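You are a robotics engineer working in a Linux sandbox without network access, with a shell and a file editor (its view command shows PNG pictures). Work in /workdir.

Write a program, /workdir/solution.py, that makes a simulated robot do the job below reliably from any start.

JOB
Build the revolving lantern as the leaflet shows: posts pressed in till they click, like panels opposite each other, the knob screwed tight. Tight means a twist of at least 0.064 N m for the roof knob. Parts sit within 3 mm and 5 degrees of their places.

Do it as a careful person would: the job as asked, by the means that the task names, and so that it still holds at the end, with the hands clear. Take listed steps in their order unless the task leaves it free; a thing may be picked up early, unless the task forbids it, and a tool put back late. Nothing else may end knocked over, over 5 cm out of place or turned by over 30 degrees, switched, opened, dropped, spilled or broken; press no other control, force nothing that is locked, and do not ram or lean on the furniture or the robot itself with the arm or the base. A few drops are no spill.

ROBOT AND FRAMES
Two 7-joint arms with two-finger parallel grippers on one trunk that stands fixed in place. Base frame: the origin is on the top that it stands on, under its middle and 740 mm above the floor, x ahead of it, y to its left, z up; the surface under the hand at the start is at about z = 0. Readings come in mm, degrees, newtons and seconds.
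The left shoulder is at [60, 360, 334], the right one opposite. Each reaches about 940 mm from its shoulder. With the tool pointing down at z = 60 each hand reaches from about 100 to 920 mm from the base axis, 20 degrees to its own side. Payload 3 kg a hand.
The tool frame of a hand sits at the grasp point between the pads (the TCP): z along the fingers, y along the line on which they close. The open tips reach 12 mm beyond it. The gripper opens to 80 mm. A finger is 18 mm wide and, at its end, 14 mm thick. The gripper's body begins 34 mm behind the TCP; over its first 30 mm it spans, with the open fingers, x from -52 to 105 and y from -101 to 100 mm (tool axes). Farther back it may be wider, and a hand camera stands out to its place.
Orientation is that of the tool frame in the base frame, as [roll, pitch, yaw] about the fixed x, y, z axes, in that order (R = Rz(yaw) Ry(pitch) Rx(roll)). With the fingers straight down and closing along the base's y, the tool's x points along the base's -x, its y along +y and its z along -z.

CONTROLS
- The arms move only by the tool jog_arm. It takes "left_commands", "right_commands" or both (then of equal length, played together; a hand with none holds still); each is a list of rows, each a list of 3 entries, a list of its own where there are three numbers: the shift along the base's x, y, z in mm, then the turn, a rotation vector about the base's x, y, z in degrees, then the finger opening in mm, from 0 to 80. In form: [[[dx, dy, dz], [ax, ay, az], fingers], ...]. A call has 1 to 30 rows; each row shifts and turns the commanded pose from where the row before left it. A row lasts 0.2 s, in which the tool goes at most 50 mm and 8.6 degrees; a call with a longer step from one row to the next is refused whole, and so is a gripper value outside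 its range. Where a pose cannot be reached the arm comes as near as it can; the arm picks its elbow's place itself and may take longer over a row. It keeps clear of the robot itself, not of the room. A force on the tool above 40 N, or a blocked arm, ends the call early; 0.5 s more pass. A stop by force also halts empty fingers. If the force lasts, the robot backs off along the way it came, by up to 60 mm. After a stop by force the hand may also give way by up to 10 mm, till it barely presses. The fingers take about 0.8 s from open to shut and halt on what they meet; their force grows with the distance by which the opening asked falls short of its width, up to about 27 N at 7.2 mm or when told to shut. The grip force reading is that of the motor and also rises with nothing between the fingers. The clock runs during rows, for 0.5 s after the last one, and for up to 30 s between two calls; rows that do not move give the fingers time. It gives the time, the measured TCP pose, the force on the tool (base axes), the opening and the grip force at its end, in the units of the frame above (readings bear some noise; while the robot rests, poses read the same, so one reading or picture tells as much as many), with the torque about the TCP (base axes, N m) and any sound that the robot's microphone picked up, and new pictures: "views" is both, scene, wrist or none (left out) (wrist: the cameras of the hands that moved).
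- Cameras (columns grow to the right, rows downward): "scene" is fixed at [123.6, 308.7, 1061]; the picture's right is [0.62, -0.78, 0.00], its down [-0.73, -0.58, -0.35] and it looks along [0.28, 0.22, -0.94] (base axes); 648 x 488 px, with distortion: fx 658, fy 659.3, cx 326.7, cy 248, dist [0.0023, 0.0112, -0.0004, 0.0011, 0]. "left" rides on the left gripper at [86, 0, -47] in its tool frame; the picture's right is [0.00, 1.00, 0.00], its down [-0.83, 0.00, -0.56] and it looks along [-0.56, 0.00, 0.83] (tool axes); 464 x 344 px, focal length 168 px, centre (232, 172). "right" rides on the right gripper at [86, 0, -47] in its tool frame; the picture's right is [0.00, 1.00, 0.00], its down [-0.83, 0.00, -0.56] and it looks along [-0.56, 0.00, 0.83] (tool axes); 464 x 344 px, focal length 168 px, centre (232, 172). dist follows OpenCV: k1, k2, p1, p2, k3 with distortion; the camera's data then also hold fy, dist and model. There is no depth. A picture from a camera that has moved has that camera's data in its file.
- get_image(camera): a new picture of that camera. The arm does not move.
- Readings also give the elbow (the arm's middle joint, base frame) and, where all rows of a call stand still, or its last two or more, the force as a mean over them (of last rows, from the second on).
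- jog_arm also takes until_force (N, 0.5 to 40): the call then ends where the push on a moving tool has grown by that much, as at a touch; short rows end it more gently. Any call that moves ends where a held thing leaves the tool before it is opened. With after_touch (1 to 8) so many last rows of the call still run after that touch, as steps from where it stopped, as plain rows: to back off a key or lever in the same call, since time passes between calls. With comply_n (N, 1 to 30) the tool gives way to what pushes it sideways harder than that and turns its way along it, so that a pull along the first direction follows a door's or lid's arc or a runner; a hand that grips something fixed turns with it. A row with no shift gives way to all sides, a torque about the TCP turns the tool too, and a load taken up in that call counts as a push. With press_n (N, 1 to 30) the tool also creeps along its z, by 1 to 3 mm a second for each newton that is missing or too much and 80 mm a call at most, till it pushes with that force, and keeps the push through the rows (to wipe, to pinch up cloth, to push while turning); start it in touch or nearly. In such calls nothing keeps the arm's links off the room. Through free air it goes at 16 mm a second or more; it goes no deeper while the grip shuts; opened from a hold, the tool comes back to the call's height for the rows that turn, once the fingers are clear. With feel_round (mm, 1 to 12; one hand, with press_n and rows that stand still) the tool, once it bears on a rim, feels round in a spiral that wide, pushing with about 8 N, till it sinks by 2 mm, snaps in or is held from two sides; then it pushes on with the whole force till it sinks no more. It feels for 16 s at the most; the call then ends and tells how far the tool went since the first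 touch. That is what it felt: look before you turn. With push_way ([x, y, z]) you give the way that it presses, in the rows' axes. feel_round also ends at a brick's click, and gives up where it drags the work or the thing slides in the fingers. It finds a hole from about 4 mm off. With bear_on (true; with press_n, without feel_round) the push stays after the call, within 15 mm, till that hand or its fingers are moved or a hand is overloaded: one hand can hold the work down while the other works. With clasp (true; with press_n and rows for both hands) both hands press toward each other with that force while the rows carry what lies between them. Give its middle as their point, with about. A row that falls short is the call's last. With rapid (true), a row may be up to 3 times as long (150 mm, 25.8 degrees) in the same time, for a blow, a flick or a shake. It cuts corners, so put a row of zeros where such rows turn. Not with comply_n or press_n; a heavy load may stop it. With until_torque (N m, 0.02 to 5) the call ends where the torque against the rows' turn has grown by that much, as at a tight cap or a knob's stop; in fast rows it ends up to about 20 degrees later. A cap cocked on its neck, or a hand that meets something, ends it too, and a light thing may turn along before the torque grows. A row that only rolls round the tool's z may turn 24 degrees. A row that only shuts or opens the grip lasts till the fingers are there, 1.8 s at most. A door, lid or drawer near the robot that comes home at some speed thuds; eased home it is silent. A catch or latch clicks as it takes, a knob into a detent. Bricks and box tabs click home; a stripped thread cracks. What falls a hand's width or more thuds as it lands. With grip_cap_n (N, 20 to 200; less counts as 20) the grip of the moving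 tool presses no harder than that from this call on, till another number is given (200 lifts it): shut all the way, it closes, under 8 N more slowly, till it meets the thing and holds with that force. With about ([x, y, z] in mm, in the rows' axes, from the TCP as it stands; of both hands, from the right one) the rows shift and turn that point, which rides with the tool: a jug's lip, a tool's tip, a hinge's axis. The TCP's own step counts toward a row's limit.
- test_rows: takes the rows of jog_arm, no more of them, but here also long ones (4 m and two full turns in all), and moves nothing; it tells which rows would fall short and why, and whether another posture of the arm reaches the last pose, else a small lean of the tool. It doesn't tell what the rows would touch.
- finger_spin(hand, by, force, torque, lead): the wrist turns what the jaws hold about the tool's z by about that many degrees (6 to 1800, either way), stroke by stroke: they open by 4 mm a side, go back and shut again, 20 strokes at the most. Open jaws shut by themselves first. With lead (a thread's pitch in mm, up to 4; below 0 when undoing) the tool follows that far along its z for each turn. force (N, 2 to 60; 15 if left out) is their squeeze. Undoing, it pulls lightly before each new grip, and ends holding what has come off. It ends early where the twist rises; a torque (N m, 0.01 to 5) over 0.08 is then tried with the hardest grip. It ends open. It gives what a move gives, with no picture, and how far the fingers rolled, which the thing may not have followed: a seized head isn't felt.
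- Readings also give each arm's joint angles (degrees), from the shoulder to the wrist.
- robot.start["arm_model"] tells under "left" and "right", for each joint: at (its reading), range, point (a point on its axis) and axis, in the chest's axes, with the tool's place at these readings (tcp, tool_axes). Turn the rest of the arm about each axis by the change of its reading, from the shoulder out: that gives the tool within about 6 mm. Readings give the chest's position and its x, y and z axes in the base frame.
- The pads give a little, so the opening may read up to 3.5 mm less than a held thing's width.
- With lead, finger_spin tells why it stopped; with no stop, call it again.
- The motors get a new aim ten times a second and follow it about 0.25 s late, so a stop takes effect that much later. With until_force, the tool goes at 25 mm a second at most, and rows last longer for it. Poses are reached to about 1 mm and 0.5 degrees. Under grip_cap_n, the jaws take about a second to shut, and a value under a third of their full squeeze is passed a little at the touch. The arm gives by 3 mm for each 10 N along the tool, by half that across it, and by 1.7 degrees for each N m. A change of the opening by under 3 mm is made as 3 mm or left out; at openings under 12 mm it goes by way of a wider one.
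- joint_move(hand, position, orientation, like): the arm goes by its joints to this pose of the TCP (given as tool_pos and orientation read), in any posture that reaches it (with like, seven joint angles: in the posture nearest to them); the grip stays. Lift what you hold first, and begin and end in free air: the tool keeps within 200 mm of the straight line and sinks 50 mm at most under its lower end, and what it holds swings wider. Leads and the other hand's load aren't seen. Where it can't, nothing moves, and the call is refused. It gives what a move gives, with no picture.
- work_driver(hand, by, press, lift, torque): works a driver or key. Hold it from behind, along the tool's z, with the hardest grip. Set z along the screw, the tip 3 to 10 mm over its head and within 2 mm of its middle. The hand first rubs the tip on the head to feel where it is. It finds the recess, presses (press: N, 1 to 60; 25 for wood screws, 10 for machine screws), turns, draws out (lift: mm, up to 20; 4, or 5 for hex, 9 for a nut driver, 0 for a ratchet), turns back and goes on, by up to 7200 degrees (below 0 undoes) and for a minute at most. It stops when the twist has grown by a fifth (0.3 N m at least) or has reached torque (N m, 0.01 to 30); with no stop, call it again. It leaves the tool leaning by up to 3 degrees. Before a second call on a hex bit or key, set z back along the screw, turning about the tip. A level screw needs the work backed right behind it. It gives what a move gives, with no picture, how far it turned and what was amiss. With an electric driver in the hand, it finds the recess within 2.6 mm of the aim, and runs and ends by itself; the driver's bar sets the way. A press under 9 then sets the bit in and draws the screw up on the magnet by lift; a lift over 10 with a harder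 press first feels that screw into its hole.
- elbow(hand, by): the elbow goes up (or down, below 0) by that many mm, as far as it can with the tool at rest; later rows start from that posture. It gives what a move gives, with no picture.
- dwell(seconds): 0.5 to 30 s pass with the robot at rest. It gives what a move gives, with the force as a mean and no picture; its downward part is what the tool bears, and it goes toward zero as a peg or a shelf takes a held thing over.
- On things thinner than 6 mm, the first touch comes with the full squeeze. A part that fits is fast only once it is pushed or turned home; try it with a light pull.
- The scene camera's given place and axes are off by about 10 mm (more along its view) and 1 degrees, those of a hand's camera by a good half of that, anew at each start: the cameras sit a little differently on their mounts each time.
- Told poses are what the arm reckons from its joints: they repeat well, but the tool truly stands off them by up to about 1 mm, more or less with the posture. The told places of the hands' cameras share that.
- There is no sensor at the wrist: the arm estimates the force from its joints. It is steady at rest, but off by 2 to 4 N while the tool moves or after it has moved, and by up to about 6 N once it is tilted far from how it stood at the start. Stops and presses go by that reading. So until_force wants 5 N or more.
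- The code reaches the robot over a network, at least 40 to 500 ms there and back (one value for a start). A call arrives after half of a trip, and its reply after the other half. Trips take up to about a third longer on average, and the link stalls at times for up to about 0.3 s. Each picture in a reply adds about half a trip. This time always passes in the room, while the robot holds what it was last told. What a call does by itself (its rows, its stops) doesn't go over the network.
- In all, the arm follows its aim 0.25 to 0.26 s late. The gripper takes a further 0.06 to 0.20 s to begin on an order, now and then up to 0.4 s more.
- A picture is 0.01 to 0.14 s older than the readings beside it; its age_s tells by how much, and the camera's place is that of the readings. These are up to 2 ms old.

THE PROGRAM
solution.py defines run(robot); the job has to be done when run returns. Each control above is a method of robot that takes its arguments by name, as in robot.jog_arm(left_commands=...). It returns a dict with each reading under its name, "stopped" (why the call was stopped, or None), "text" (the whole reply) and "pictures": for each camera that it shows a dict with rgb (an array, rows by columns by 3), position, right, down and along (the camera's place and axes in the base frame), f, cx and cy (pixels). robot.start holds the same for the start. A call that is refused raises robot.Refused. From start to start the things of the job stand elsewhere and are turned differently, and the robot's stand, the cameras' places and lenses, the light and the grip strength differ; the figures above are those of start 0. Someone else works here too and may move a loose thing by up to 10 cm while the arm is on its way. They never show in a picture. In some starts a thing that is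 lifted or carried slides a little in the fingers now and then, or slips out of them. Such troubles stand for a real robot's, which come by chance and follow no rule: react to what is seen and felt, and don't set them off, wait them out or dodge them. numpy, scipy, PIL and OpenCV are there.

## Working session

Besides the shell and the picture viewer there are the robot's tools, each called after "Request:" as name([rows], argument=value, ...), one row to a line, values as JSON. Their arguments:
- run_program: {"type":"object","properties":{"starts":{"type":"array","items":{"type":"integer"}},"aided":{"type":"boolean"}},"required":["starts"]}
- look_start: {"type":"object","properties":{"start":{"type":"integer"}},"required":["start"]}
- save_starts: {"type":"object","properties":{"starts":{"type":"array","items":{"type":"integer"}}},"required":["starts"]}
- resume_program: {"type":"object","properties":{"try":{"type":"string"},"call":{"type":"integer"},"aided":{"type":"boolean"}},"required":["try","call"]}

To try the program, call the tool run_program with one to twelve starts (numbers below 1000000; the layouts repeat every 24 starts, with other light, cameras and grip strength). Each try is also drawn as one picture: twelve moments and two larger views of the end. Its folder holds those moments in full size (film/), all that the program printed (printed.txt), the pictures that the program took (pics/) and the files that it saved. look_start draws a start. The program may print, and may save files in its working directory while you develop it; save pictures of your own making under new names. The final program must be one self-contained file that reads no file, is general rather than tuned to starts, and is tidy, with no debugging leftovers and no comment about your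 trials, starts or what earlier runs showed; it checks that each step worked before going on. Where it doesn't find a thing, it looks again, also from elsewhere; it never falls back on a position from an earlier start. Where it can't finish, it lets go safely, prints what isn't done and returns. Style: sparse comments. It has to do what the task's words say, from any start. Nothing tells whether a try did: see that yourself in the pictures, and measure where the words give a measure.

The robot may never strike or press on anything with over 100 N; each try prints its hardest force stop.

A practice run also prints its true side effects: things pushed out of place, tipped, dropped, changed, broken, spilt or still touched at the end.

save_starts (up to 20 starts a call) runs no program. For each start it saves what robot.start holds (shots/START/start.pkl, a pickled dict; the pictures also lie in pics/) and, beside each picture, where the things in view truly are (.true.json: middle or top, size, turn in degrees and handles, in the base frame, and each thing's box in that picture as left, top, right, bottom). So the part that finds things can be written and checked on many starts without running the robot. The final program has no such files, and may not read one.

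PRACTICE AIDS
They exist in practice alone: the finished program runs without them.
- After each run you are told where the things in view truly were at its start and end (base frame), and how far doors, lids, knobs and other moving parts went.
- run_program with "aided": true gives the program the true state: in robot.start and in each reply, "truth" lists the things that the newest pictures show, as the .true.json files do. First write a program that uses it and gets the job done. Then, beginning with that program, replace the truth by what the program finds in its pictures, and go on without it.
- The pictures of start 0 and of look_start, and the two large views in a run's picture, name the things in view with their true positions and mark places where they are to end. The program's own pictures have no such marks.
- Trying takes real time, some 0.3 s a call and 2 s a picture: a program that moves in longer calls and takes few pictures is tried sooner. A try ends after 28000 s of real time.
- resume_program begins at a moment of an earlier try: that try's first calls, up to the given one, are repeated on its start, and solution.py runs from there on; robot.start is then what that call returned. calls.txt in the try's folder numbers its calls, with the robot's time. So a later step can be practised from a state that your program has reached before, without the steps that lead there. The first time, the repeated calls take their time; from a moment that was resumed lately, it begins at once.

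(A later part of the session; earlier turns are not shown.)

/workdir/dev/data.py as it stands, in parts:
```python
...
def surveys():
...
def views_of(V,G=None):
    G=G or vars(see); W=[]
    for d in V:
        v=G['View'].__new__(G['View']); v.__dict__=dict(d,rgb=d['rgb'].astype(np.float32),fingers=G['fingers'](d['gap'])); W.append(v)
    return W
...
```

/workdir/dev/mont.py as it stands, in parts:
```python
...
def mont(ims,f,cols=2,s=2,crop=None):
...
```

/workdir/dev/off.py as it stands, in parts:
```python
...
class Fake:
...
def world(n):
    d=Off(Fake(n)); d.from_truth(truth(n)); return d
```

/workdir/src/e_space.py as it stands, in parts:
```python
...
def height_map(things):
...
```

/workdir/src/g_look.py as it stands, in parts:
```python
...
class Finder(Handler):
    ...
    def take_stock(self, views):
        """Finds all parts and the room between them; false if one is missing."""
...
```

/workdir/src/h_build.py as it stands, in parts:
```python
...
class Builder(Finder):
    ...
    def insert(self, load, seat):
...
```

```bash
cd /workdir && ls runs | tr '\n' ' '; echo; for f in runs/*/notes.txt; do n=$(grep -c '^shut' $f); echo "$f grips $n  joint $(grep -c 'JOINT MOVE' $f) slid $(grep -c SLID $f)"; grep '^LOST' $f | cut -c1-150; done 2>/dev/null | tail -70; cat tmp/e.sh tmp/n.sh; cat dev/see.py dev/off.py dev/data.py
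```

```text
003_start0 004_start1 005_start1 006_start14 006_start2 006_start6 007_start2 008_start3 009_start3 010_start17 011_start41 012_start20 012_start23 012_start6 013_start23 013_start6 014_start12 014_start20 014_start3 014_start30 015_start14 015_start22 015_start3 016_start8 017_start14 017_start22 017_start3 017_start8 018_start14 018_start22 018_start3 019_start22 020_start1 020_start22 020_start3 021_start1 022_start1 
runs/007_start2/notes.txt grips 0  joint 0 slid 0
runs/009_start3/notes.txt grips 0  joint 0 slid 0
runs/010_start17/notes.txt grips 13  joint 0 slid 0
runs/011_start41/notes.txt grips 2  joint 0 slid 0
runs/012_start20/notes.txt grips 0  joint 0 slid 0
runs/012_start23/notes.txt grips 13  joint 0 slid 0
LOST roof l t688 [412.9  49.5 235.3] F[ 1.4  2.4 -1.6] M[-0.26, 0.16, 0.19] gap 0.0/28 heard: thud | stopped in row 6 (left hand): the held thing left
runs/012_start6/notes.txt grips 13  joint 0 slid 0
LOST roof r t689 [421.4  88.4 226.4] F[-0.8  1.1 -0.8] M[-0.24, -0.01, 0.12] gap 0.0/24 stopped in row 5 (right hand): the held thing left the tool; t
runs/013_start23/notes.txt grips 10  joint 0 slid 0
LOST roof r t211 [455.8 100.3 189.8] F[0.1 0.7 0.1] M[-0.04, 0.08, -0.05] gap 0.0/28 stopped in row 3 (right hand): the held thing left the tool; the 
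runs/013_start6/notes.txt grips 10  joint 0 slid 0
LOST roof l t289 [426.5  94.3 231.7] F[ 1.1 -1.8 -0.5] M[0.21, 0.13, -0.03] gap 0.0/30 heard: thud | stopped in row 5 (left hand): the held thing left
runs/014_start12/notes.txt grips 14  joint 0 slid 2
LOST spindle l t152 [250.7 564.2 130.9] F[0.3 0.2 0.3] M[0.18, 0.03, -0.06] gap 3.0/32 
runs/014_start20/notes.txt grips 14  joint 0 slid 5
LOST post r t304 [301.3 267.7 145.8] F[ 0.8  0.7 -2.3] M[-0.01, 0.18, -0.2] gap 11.3/0 
runs/014_start3/notes.txt grips 0  joint 0 slid 0
runs/014_start30/notes.txt grips 2  joint 0 slid 0
LOST spindle r t165 [248.2 264.2 127.6] F[0.1 0.3 0.1] M[-0.14, -0.01, -0.06] gap 0.0/18 stopped in row 5 (right hand): the held thing left the tool; 
runs/015_start14/notes.txt grips 3  joint 0 slid 4
runs/015_start22/notes.txt grips 0  joint 0 slid 0
runs/015_start3/notes.txt grips 2  joint 0 slid 1
LOST lamp l t106 [164.1 441.3  25.1] F[-0.1  1.1 -1.2] M[-0.22, 0.06, 0.25] gap 0.0/22 
runs/017_start14/notes.txt grips 15  joint 0 slid 2
LOST knob l t649 [492.1 517.5  40.4] F[ 3.3 -0.6  9.2] M[-0.25, 0.12, 0.12] gap 0.0/17 
runs/017_start22/notes.txt grips 1  joint 0 slid 1
runs/017_start3/notes.txt grips 8  joint 0 slid 17
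runs/017_start8/notes.txt grips 12  joint 0 slid 13
LOST post l t258 [439.2 471.5 254.1] F[-0.7 -1.6 -0.9] M[-0.02, -0.04, 0.01] gap 0.0/27 stopped in row 5 (left hand): the held thing left the tool; th
runs/018_start14/notes.txt grips 16  joint 0 slid 0
runs/018_start22/notes.txt grips 1  joint 0 slid 0
runs/018_start3/notes.txt grips 14  joint 0 slid 0
runs/020_start1/notes.txt grips 15  joint 0 slid 2
runs/020_start22/notes.txt grips 6  joint 1 slid 5
LOST drum l t408 [ 481.6 -169.6  209.2] F[ 0.2  0.9 -1.9] M[-0.2, -0.11, -0.15] gap 50.6/0 heard: thud | stopped in row 6 (left hand): the held thing 
runs/020_start3/notes.txt grips 14  joint 0 slid 0
runs/021_start1/notes.txt grips 0  joint 0 slid 0
runs/022_start1/notes.txt grips 0  joint 0 slid 0
#!/bin/bash
# mean abs in-hand error by kind
cat $(for r in "$@"; do ls runs/$r*/notes.txt; done) | grep " err " | tr -d '[]' | awk '{k=$2; n[k]++; for(i=3;i<=5;i++){s[k,i]+=$i; a=$i<0?-$i:$i; if(a>m[k,i])m[k,i]=a}} END{for(k in n) printf "%s n%d mean %.1f %.1f %.1f max %.1f %.1f %.1f\n",k,n[k],s[k,3]/n[k],s[k,4]/n[k],s[k,5]/n[k],m[k,3],m[k,4],m[k,5]}'
#!/bin/bash
# usage: n.sh run [pattern]
sed 's/stopped in row \([0-9]*\) ([a-z]* hand): the force on the tool changed by as much as was asked; the commanded.*/TOUCH\1/; s/ M\[[^]]*\]//; s/; the commanded pose.*//; s/  */ /g' runs/$1*/notes.txt | grep -E "${2:-.}" | cut -c1-${3:-170}
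import sys,pickle,glob
sys.path.insert(0,'/workdir/dev')
for f in sorted(glob.glob('/workdir/src/[a-h]_*.py')): exec(open(f).read())
np.set_printoptions(precision=2,suppress=True,linewidth=170)
from mont import mont
def load(run):
    V,L=pickle.load(open(glob.glob(f'/workdir/runs/{run}*/log.pkl')[0],'rb')); W=[]
    for d in V:
        v=View.__new__(View); v.__dict__=dict(d,rgb=d['rgb'].astype(np.float32),fingers=fingers(d['gap'])); W.append(v)
    return [[(W[i],c,SHAPES.get(k),F,[(SHAPES[a],b) for a,b in o if a]) for i,c,k,F,o in E] for E in L]
def overlay(entries,size=520,pad=14,dots=True,box=None):
    v=entries[-1][0]; entries=[e for e in entries if e[0] is v]
    SS=[Sight(*e) for e in entries]; SS=[S for S in SS if len(S.points)]
    if box is None:
        a=np.vstack([S.pixels for S in SS]) if SS else np.array([[150,120],[310,330]])
        c=(a.min(0)+a.max(0))/2; h=np.ptp(a,axis=0).max()/2+pad
    else: c=np.array(box[:2],float); h=box[2]
    s=size/(2*h); M=np.array([[s,0,size/2-s*c[0]],[0,s,size/2-s*c[1]]])
    im=cv2.warpAffine(v.rgb[:,:,::-1].astype(np.uint8),M,(size,size),flags=cv2.INTER_CUBIC)
    for S in SS if dots else []:
        S.measure(2); ok=((np.abs(S.offsets)<0.9)&(S.weights>0.15)).any(1)
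        for p,o in zip(S.pixels,ok): cv2.circle(im,tuple(int(round(t*16)) for t in M@[*p,1]),24,(0,255,0) if o else (255,0,255),-1,cv2.LINE_AA,4)
    return im
if __name__=='__main__':
    L=load(sys.argv[1]); ims=[]
    for t in sys.argv[2].split(','):
        n=int(t.rstrip('rf')); ims.append((t,overlay(L[n],int(sys.argv[4]) if len(sys.argv)>4 else 480,dots='r' not in t,box=(232,172,232) if 'f' in t else None)))
    mont(ims,'/workdir/tmp/a.png',int(sys.argv[3]) if len(sys.argv)>3 else 4,1)
def ortho(v,cam,F,xr,yr,s=8,grid=10):
    xs=np.arange(xr[0],xr[1],1/s); ys=np.arange(yr[1],yr[0],-1/s)
    P=F[:3,3]+xs[None,:,None]*F[:3,0]+ys[:,None,None]*F[:3,1]
    im=cv2.remap(v.rgb[:,:,::-1].astype(np.uint8),v.project(P,cam).astype(np.float32),None,cv2.INTER_CUBIC)
    for y in range(int(np.ceil(yr[0]/grid)*grid),int(yr[1]),grid):
        r=int((yr[1]-y)*s); cv2.line(im,(0,r),(14,r),(255,255,0),1); cv2.putText(im,str(y),(16,r+4),0,0.4,(255,255,0),1)
    for x in range(int(np.ceil(xr[0]/grid)*grid),int(xr[1]),grid):
        c=int((x-xr[0])*s); cv2.line(im,(c,im.shape[0]-12),(c,im.shape[0]),(255,255,0),1); cv2.putText(im,str(x),(c-6,im.shape[0]-14),0,0.4,(255,255,0),1)
    return im

def bundle(make,d0,groups,sp=(1.5,1.5,1.5,1,1,1),sd=1.5,reaches=(4,3,2,2,2),fixed=()):
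    """groups: list of (F,[(view,cam,others)])"""
    names=[k for k in d0 if k not in fixed]; n=len(names); x=np.zeros(n+6*len(groups)); prior=np.array([sd]*n+list(sp)*len(groups))
    shape=lambda x: make(**dict(d0,**{k:d0[k]+x[i] for i,k in enumerate(names)}))
    for reach in reaches:
        sh0=shape(x); alt=[shape(x+0.01*np.eye(len(x))[i]) for i in range(n)]; J=[];O=[];W=[];E=[]
        for g,(F0,vs) in enumerate(groups):
            p=x[n+6*g:n+6*g+6]; F=F0@nudge(p)
            for v,c,o in vs:
                S=Sight(v,c,sh0,F,o); E.append((v,c,sh0,F,o))
                if not len(S.points): continue
                S.measure(reach); j=np.zeros((len(S.points),len(x))); eye=apply(inverse(F),c[:3,3])
                f=lambda G,P:((v.project(apply(G,P),c)-S.pixels)*S.normal).sum(1)/0.01
                for i in range(n): j[:,i]=f(F,alt[i].outline(eye)[S.keep,:3])
                for i in range(6): j[:,n+6*g+i]=f(F0@nudge(p+0.01*np.eye(6)[i]),S.points)
                J.append(j);O.append(S.offsets);W.append(S.weights)
        J,O,W=np.vstack(J),np.vstack(O),np.vstack(W); ch=np.zeros(len(x))
        for w in np.geomspace(reach*.6,reach*.25,5):
            m=O-(J@ch)[:,None]; vo=W*np.exp(-.5*(m/w)**2); pk=vo.argmax(1)[:,None]; wt=np.take_along_axis(vo,pk,1)[:,0]/.36
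            N=J.T@(J*wt[:,None])+np.diag(prior**-2.); ch=np.linalg.solve(N,J.T@(wt*np.take_along_axis(O,pk,1)[:,0])-x/prior**2)
        x=x+ch
    sg=np.sqrt(np.diag(np.linalg.inv(N)))
    print('share %.2f'%((np.abs(m)<.9)&(W>.15)).any(1).mean(),' '.join(f'{k}={d0[k]+x[i]:.2f}({sg[i]:.2f})' for i,k in enumerate(names)),'mean pose',x[n:].reshape(-1,6).mean(0))
    return E
def gather(runs,kind,least=0.7,far=230):
    G=[]; seen=set()
    for r in runs:
        for E in load(r):
            for v,c,sh,F,o in E:
                key=(id(v),tuple((F[:3,3]/20).round()))
                if sh is SHAPES[kind] and key not in seen and np.linalg.norm(c[:3,3]-F[:3,3])<far:
                    S=Sight(v,c,sh,F,o)
                    if len(S.points)<20: continue
                    S.measure(2)
                    if ((np.abs(S.offsets)<0.9)&(S.weights>0.15)).any(1).mean()>least: G.append((F,[(v,c,o)])); seen.add(key)
        globals().setdefault('KEEP',[]).append(G)
    return G
import sys,pickle,glob,json
for f in sorted(glob.glob('/workdir/src/[a-h]_*.py'))+['/workdir/dev/dlib.py']: exec(open(f).read())
class Fake:
    def __init__(s,n): s.start=pickle.load(open(f'/workdir/shots/{n}/start.pkl','rb'))
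def truth(n):
    tr={}
    for f in glob.glob(f'/workdir/shots/{n}/pics/*.true.json'):
        for t in json.load(open(f))['things']: tr[(t['name'],tuple(t['centre']))]=t
    return list(tr.values())
class Off(Logged,Handler):
    def note(self,*a,**k): pass
def world(n):
    d=Off(Fake(n)); d.from_truth(truth(n)); return d
import sys,os
sys.path.insert(0,'/workdir/dev')
from see import *
import see
def surveys():
    f='/workdir/tmp/surveys.pkl'
    D=pickle.load(open(f,'rb')) if os.path.exists(f) else {}
    new=False
    for r in sorted(glob.glob('/workdir/runs/*/truth.pkl')):
        name=r.split('/')[-2]
        if name in D or not os.path.exists(r.replace('truth','log')): continue
        X=pickle.load(open(r.replace('truth','log'),'rb'))
        if len(X)!=2: D[name]=None; continue
        V,L=X
        E=[e for e in L[:6] if len(e)>=5 and e[0][2]=='base' and not e[0][4]]
        D[name]=([V[e[0]] for e in E[0]],pickle.load(open(r,'rb'))) if E else None; new=True
    if new: pickle.dump(D,open(f,'wb'))
    return {k:v for k,v in D.items() if v}
def views_of(V,G=None):
    G=G or vars(see); W=[]
    for d in V:
        v=G['View'].__new__(G['View']); v.__dict__=dict(d,rgb=d['rgb'].astype(np.float32),fingers=G['fingers'](d['gap'])); W.append(v)
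    return W
if __name__=='__main__':
    for k,(V,T) in surveys().items():
        o=[]
        for v in views_of(V):
            P=lift(GRID[(GRID[...,0]>120)&(GRID[...,0]<500)&(GRID[...,1]>-200)&(GRID[...,1]<480)],0); px=v.project(P); px=px[v.inside(px)&(px[:,1]<220)]
            o.append(str(np.median(v.sample(px[None,:30000])[0],0).astype(int)) if len(px)>500 else '-')
        print(k,len(T),*o)
```

```bash
cd /workdir && cat dev/mont.py; ls runs/020_start22/pics | grep png | tail -22 | tr '\n' ' '; tmp/n.sh 020_start22 . 200 | tail -32; cat runs/022_start1/notes.txt | cut -c1-330; grep -n "JOINT MOVE" -B3 -A3 runs/020_start22/notes.txt | cut -c1-250
```

```text
import pickle,cv2,numpy as np,sys
def mont(ims,f,cols=2,s=2,crop=None):
    a=[]
    for n,im in ims:
        if crop: im=im[crop[1]:crop[3],crop[0]:crop[2]]
        b=cv2.resize(np.ascontiguousarray(im),None,fx=s,fy=s,interpolation=cv2.INTER_CUBIC)
        cv2.putText(b,n,(4,16),0,0.55,(255,255,0),2); a.append(b)
    H=max(b.shape[0] for b in a);W=max(b.shape[1] for b in a)
    a=[np.pad(b,((0,H-b.shape[0]),(0,W-b.shape[1]),(0,0))) for b in a]
    while len(a)%cols: a.append(a[0]*0)
    cv2.imwrite(f,np.vstack([np.hstack(a[i:i+cols]) for i in range(0,len(a),cols)]))
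if __name__=='__main__':
    import argparse
    p=argparse.ArgumentParser();p.add_argument('run');p.add_argument('tags');p.add_argument('-o',default='tmp/a.png');p.add_argument('-c',type=int,default=2);p.add_argument('-s',type=float,default=2);p.add_argument('--crop')
    a=p.parse_args()
    import glob
    L=pickle.load(open(glob.glob(f'runs/{a.run}*/log.pkl')[0],'rb'))
    ims=[]
    for t in a.tags.split(','):
        t,_,c=t.partition(':')
        l=[l for l in L if l['tag']==t][-1]
        ims.append((t,l['pictures'][c or l['hand']]['rgb'][:,:,::-1]))
    mont(ims,a.o,a.c,a.s,[int(v) for v in a.crop.split(',')] if a.crop else None)
267_left.png 268_left.png 269_left.png 272_left.png 283_left.png 287_left.png 288_left.png 294_left.png 301_left.png 305_left.png 306_left.png 312_left.png 319_left.png 320_left.png 330_left.png 334_left.png 338_left.png 347_right.png 351_right.png 360_left.png 363_left.png 366_left.png #46 leaning spindle [-0.46 -0.05 0.08 1.89 -0.8 0. ] 0.96
== left 0.00 tilt 2 yaw 35 [0. 0.] 
#47 leaning spindle [-0.39 0.02 0.07 2.47 -1.36 -0. ] 0.90
#48 leaning spindle [-0.55 -0.11 -0.23 2.3 -1.13 0. ] 0.90
down [ 0.16 0.16 -0.63] l t384 [ 195.8 -165.1 94.3] F[-0.1 1.1 0.1] gap 26.0/0 
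shut l t385 [ 195.9 -165.1 94.3] F[-0.1 1. 0.2] gap 5.9/37 
 truth lantern base [199.0, -163.0, 11.0] -6.00 0 [0.0, 22.0]
 truth brass spindle [198.0, -162.0, 72.0] -27.00 0 [20.0, 124.0]
#49 lantern [-0.06 -0. 0.05 0.01 -0.01 -0.03] 0.87
#50 leaning spindle [-0.14 -0.06 0.07 -0.44 0.87 -0. ] 0.80
== left 1.85 tilt 12 yaw 140 [0. 0.] 
#51 refit drum [-3.66 -0.02 -0.57 -0.01 -0.01 0.01] 0.86
#52 refit drum [ 0.3 -0.3 -0.79 -0.02 -0.02 0.01] 0.86
down [ 0.26 0.75 -0.45] l t403 [ 481.5 -170. 37.9] F[ 0.9 -1.1 0.9] gap 76.3/0 
shut l t405 [ 481.6 -170.1 38.2] F[0.4 0.1 1.3] gap 54.1/22 
LOST drum l t408 [ 481.6 -169.6 209.2] F[ 0.2 0.9 -1.9] gap 50.6/0 heard: thud | stopped in row 6 (left hand): the held thing left the tool
Lost: the drum is not in the fingers
search drum [] None
search drum [] None
EXC recent call last):
 File "solution.py", line 1794, in run
 try: d.survey(); d.compare(); d.build()
 ~~~~~~~^^
 File "solution.py", line 1722, in build
 self.install(self.loose("drum")[0], [flat(*self.fitted("lamp")[0].seat[:2, 3], 58)])
 ~~~~~~~~~~~~^^^^^^^^^^^^^^^^^^^^^^^^^^^^^^^^^^^^^^^^^^^^^^^^^^^^^^^^^^^^^^^^^^^^^^^^
 File "solution.py", line 1604, in install
 self.find(thing)
 ~~~~~~~~~^^^^^^^
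 File "solution.py", line 1464, in find
 raise Failed("the %s is not to be found" % thing.kind)
<run_path>.Failed: the drum is not to be found
spin r t985 [324.9 -84.1 214.8] F[-1.   0.2 -1.4] M[0.02, -0.16, 0.07] gap 38.9/0 fingers rolled: 1140.0 | strokes: 7
spin r t1049 [324.7 -84.9 214.4] F[-1.7  1.  -0.4] M[-0.12, -0.21, -0.02] gap 38.9/0 fingers rolled: 900.0 | strokes: 6
spin r t1073 [325.  -85.1 214.3] F[-1.6 -0.3 -0.2] M[0.1, -0.14, 0.04] gap 38.6/0 fingers rolled: 87.0 | strokes: 3 | stopped: the twist at the wrist rose to the torque asked for
    base [324.0, -85.0, 11.0] -102 0 | roof [325.0, -85.0, 172.0] -101 0 | knob [325.0, -85.0, 215.0] 48 0
spin 0.10 r t1086 [325.6 -84.8 214.3] F[-1.6  0.3 -0.2] M[-0.03, -0.1, 0.08] gap 38.6/0 fingers rolled: 2.0 | strokes: 2 | stopped: the twist at the wrist rose to the torque asked for
    base [324.0, -85.0, 11.0] -103 0 | roof [325.0, -85.0, 172.0] -102 0 | knob [325.0, -85.0, 215.0] 47 0
spin 0.10 r t1099 [325.8 -84.8 213.9] F[-1.7  1.7  0.2] M[-0.15, -0.26, 0.03] gap 39.2/0 fingers rolled: 2.0 | strokes: 2 | stopped: the twist at the wrist rose to the torque asked for
    base [324.0, -85.0, 11.0] -103 0 | roof [325.0, -85.0, 172.0] -102 0 | knob [325.0, -85.0, 215.0] 46 0
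spin 0.13 r t1111 [325.7 -85.1 213.5] F[-2.7  0.  -0.8] M[-0.06, -0.34, -0.06] gap 39.4/0 fingers rolled: 2.0 | strokes: 2 | stopped: the twist at the wrist rose to the torque asked for
    base [324.0, -85.0, 11.0] -103 0 | roof [324.0, -85.0, 172.0] -102 0 | knob [324.0, -85.0, 215.0] 46 0
spin 0.16 r t1124 [325.8 -85.5 213.2] F[-0.9  0.  -0.9] M[-0.01, -0.08, 0.08] gap 39.7/0 fingers rolled: 12.0 | strokes: 2 | stopped: the twist at the wrist rose to the torque asked for
    base [324.0, -85.0, 11.0] -103 0 | roof [325.0, -85.0, 172.0] -103 0 | knob [325.0, -85.0, 215.0] 46 0
spin 0.20 r t1137 [325.5 -85.7 213.2] F[-0.8  1.6  0.2] M[-0.05, -0.01, -0.03] gap 38.3/0 fingers rolled: 17.0 | strokes: 2 | stopped: the twist at the wrist rose to the torque asked for
    base [324.0, -85.0, 11.0] -103 0 | roof [324.0, -85.0, 172.0] -103 0 | knob [324.0, -85.0, 215.0] 45 0
spin 0.30 r t1146 [324.9 -84.7 212.9] F[-0.7  1.5 -1. ] M[-0.06, -0.28, 0.06] gap 39.4/0 fingers rolled: 60.0 | strokes: 1
    base [325.0, -85.0, 11.0] -103 0 | roof [325.0, -85.0, 172.0] -105 0 | knob [325.0, -85.0, 215.0] 43 0
71-#13 lantern [ 0.38  0.07  0.    0.02 -0.05 -0.07] 0.90
72-#14 refit lamp [-1.54  0.19  1.03  0.    0.   -0.  ] 0.98
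73-seat lamp 0.98 [-0.82 -1.32  1.03] [-0.  0. -0.]
74:JOINT MOVE right hand would fall short: row 9 (row 9: joint 1 at its end (1 is at the shoulder); short by 18.0 mm and 6.0 degrees; another posture of the arm reaches the last pose) r t273 [ 198.4 -162.7  360. ] F[ 1.1 -1.2 -1.4] M[0.17, 0.09, -0.1
75-== left 13.45 tilt 44 yaw 87 [0. 0.] 
76-#15 refit spindle [ 1.73  1.45  0.02 -0.58  0.21  0.  ] 0.80
77-#16 refit spindle [ 1.29 -1.96 -0.08 -1.35 -1.01  0.01] 0.84
```

```bash
cd /workdir && python3 -c "
import sys;sys.path.insert(0,'dev')
from mont import *
mont([(n,cv2.imread('runs/020_start22/pics/%s.png'%n)) for n in ('330_left','334_left','338_left','347_right')],'tmp/a.png',2,1.6)"; tail -25 runs/020_start22/calls.txt | cut -c1-160; sed -n '/JOINT/,$p' runs/020_start22/notes.txt | head -0; ls runs/020_start22
```

```text
304 433.1 s jog_arm
305 439.8 s jog_arm
306 441.2 s elbow
307 442.2 s jog_arm
308 442.3 s test_rows
309 447.2 s jog_arm
310 449.0 s jog_arm
311 449.2 s test_rows
312 451.2 s jog_arm
313 452.6 s elbow
314 453.8 s jog_arm
315 454.0 s test_rows
316 461.4 s jog_arm
317 462.9 s jog_arm
318 464.0 s jog_arm
319 464.1 s test_rows
320 470.7 s jog_arm
321 472.7 s jog_arm
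322 474.7 s jog_arm
323 474.9 s test_rows
324 478.1 s jog_arm
325 479.3 s jog_arm
326 479.5 s test_rows
327 481.9 s jog_arm
328 483.9 s jog_arm
calls.txt
film
film.png
log.pkl
notes.txt
pics
printed.txt
solution.py
truth.pkl
```

View /workdir/tmp/a.png

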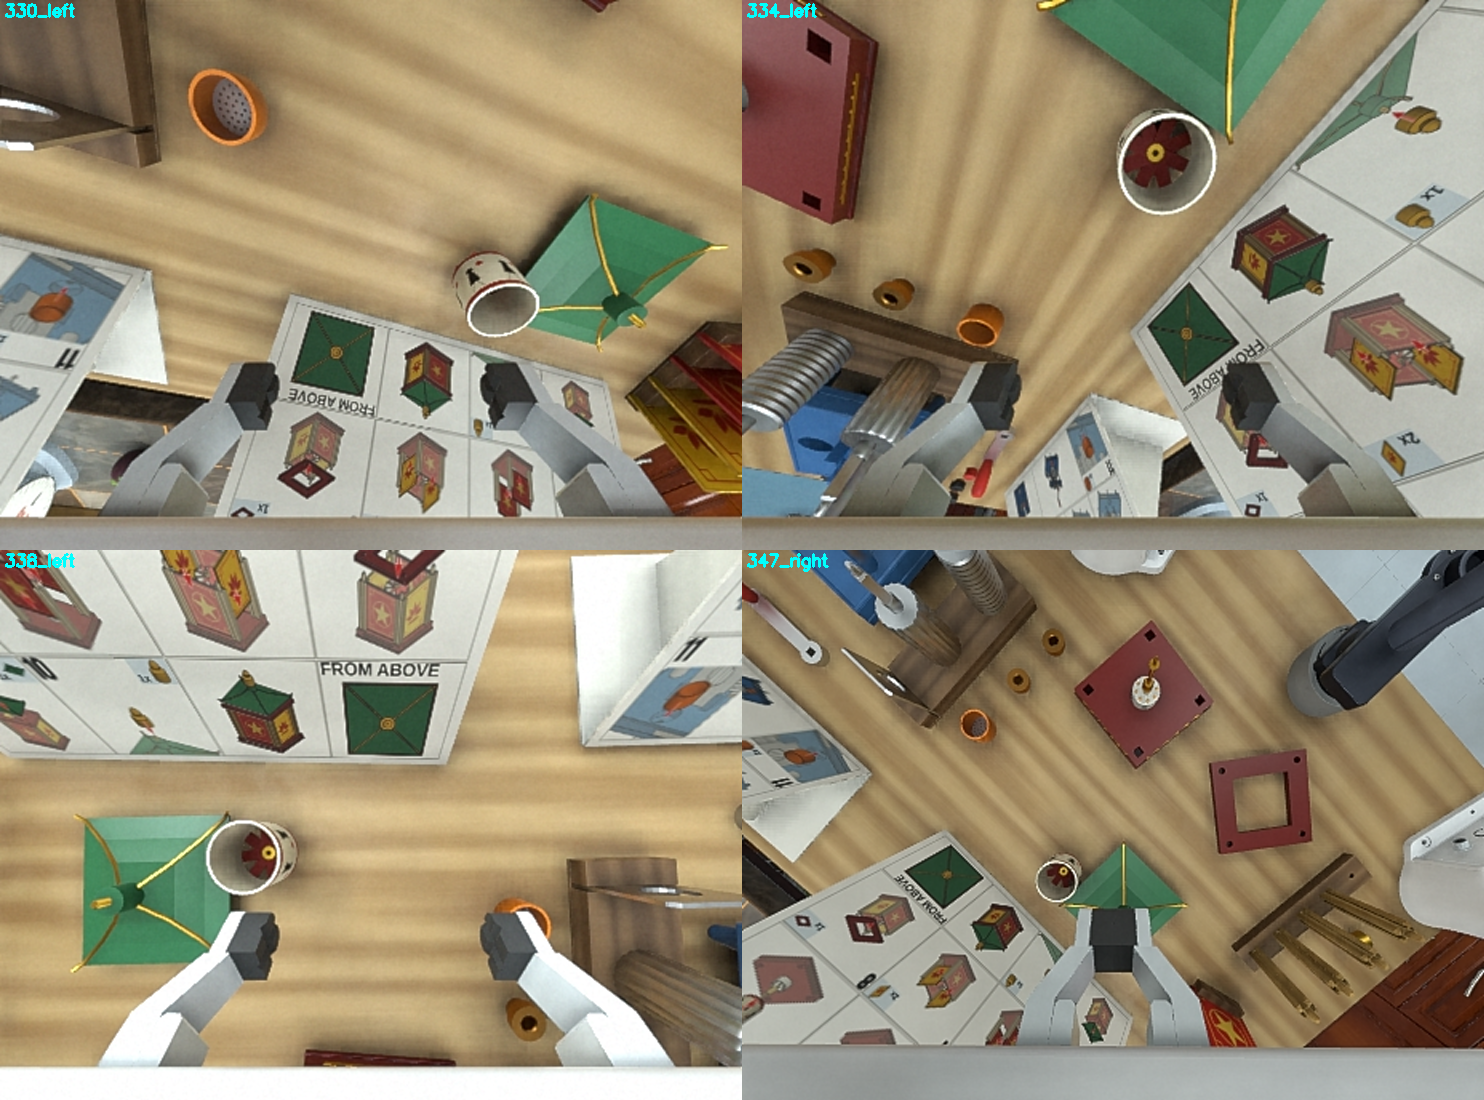

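```bash
cd /workdir && cat > tmp/c1.py <<'E'
import sys; sys.path.insert(0,'/workdir/dev')
from off import *
from data import surveys, views_of
from mont import mont
ims=[]
for name,(V,T) in surveys().items():
    n=int(name.split('start')[1])%24
    class D(Logged,Finder):
        def note(s,*a,**k): pass
    d=D(Fake(n)); views=views_of(V,globals()); d.take_stock(views)
    w=world(n); H=height_map([(t.shape,t.frame) for t in d.things])
    a=np.dstack([H*1.5+30*d.table,d.clutter*0.9+30*d.table,w.clutter*0.9+30*d.table]).clip(0,255).astype(np.uint8)[::-1,::-1]
    ims.append((name,a))
    if len(ims)>=6: break
mont(ims,'tmp/a.png',2,2)
E
python3 tmp/c1.py; tmp/n.sh 020_start3 . 220 | tail -22
```

```text
eased 135.83 r t704 [243.3 -13.6 191.2] F[ 0. -1. -0.7] gap 22.1/30 
 truth lantern base [243.0, -13.0, 11.0] -98.00 0 [0.0, 22.0]
 truth lantern roof [244.0, -13.0, 172.0] 172.00 0 [136.0, 208.0]
#138 lantern [ 0.64 -0.52 0.09 0.04 0.04 0.08] 0.92
#139 refit roof [ 0.18 -0.44 0.23 0. 0.01 -0.32] 0.98
seat roof 0.98 [-0.41 -0.24 0.23] [ 0.01 -0. -0.32]
search knob [[0.89, 0.87], [0.89, 0.86], [0.89, 0.86]] [323.13 438.05 12.87]
== right 7.35 tilt 22 yaw -102 [0. 0.] 
== stand 40.00 [348. 188. 18.82]
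short r t763 [545.2 233.9 233.8] F[ 1.5 -2.5 1. ] gap 43.7/0 stopped in row 2 (right hand): the force on the tool passed its limit at 40 N (the readings are from after the stop)
EXC e "solution.py", line 1283, in take
 load, grasp = self.seize(arm, thing, grasp, slant, top, opening), arm.tool
 ~~~~~~~~~~^^^^^^^^^^^^^^^^^^^^^^^^^^^^^^^^^^^^^^^^
 File "solution.py", line 1251, in seize
 self.travel(arm, above, 200)
 ~~~~~~~~~~~^^^^^^^^^^^^^^^^^
 File "solution.py", line 1048, in travel
 self.settle(arm, goal, look)
 ~~~~~~~~~~~^^^^^^^^^^^^^^^^^
 File "solution.py", line 1070, in settle
 raise Blocked("the %s hand could not get to %s" % (arm.hand, goal[:3, 3].round()))
<run_path>.Blocked: the right hand could not get to [321. 426. 190.]
```

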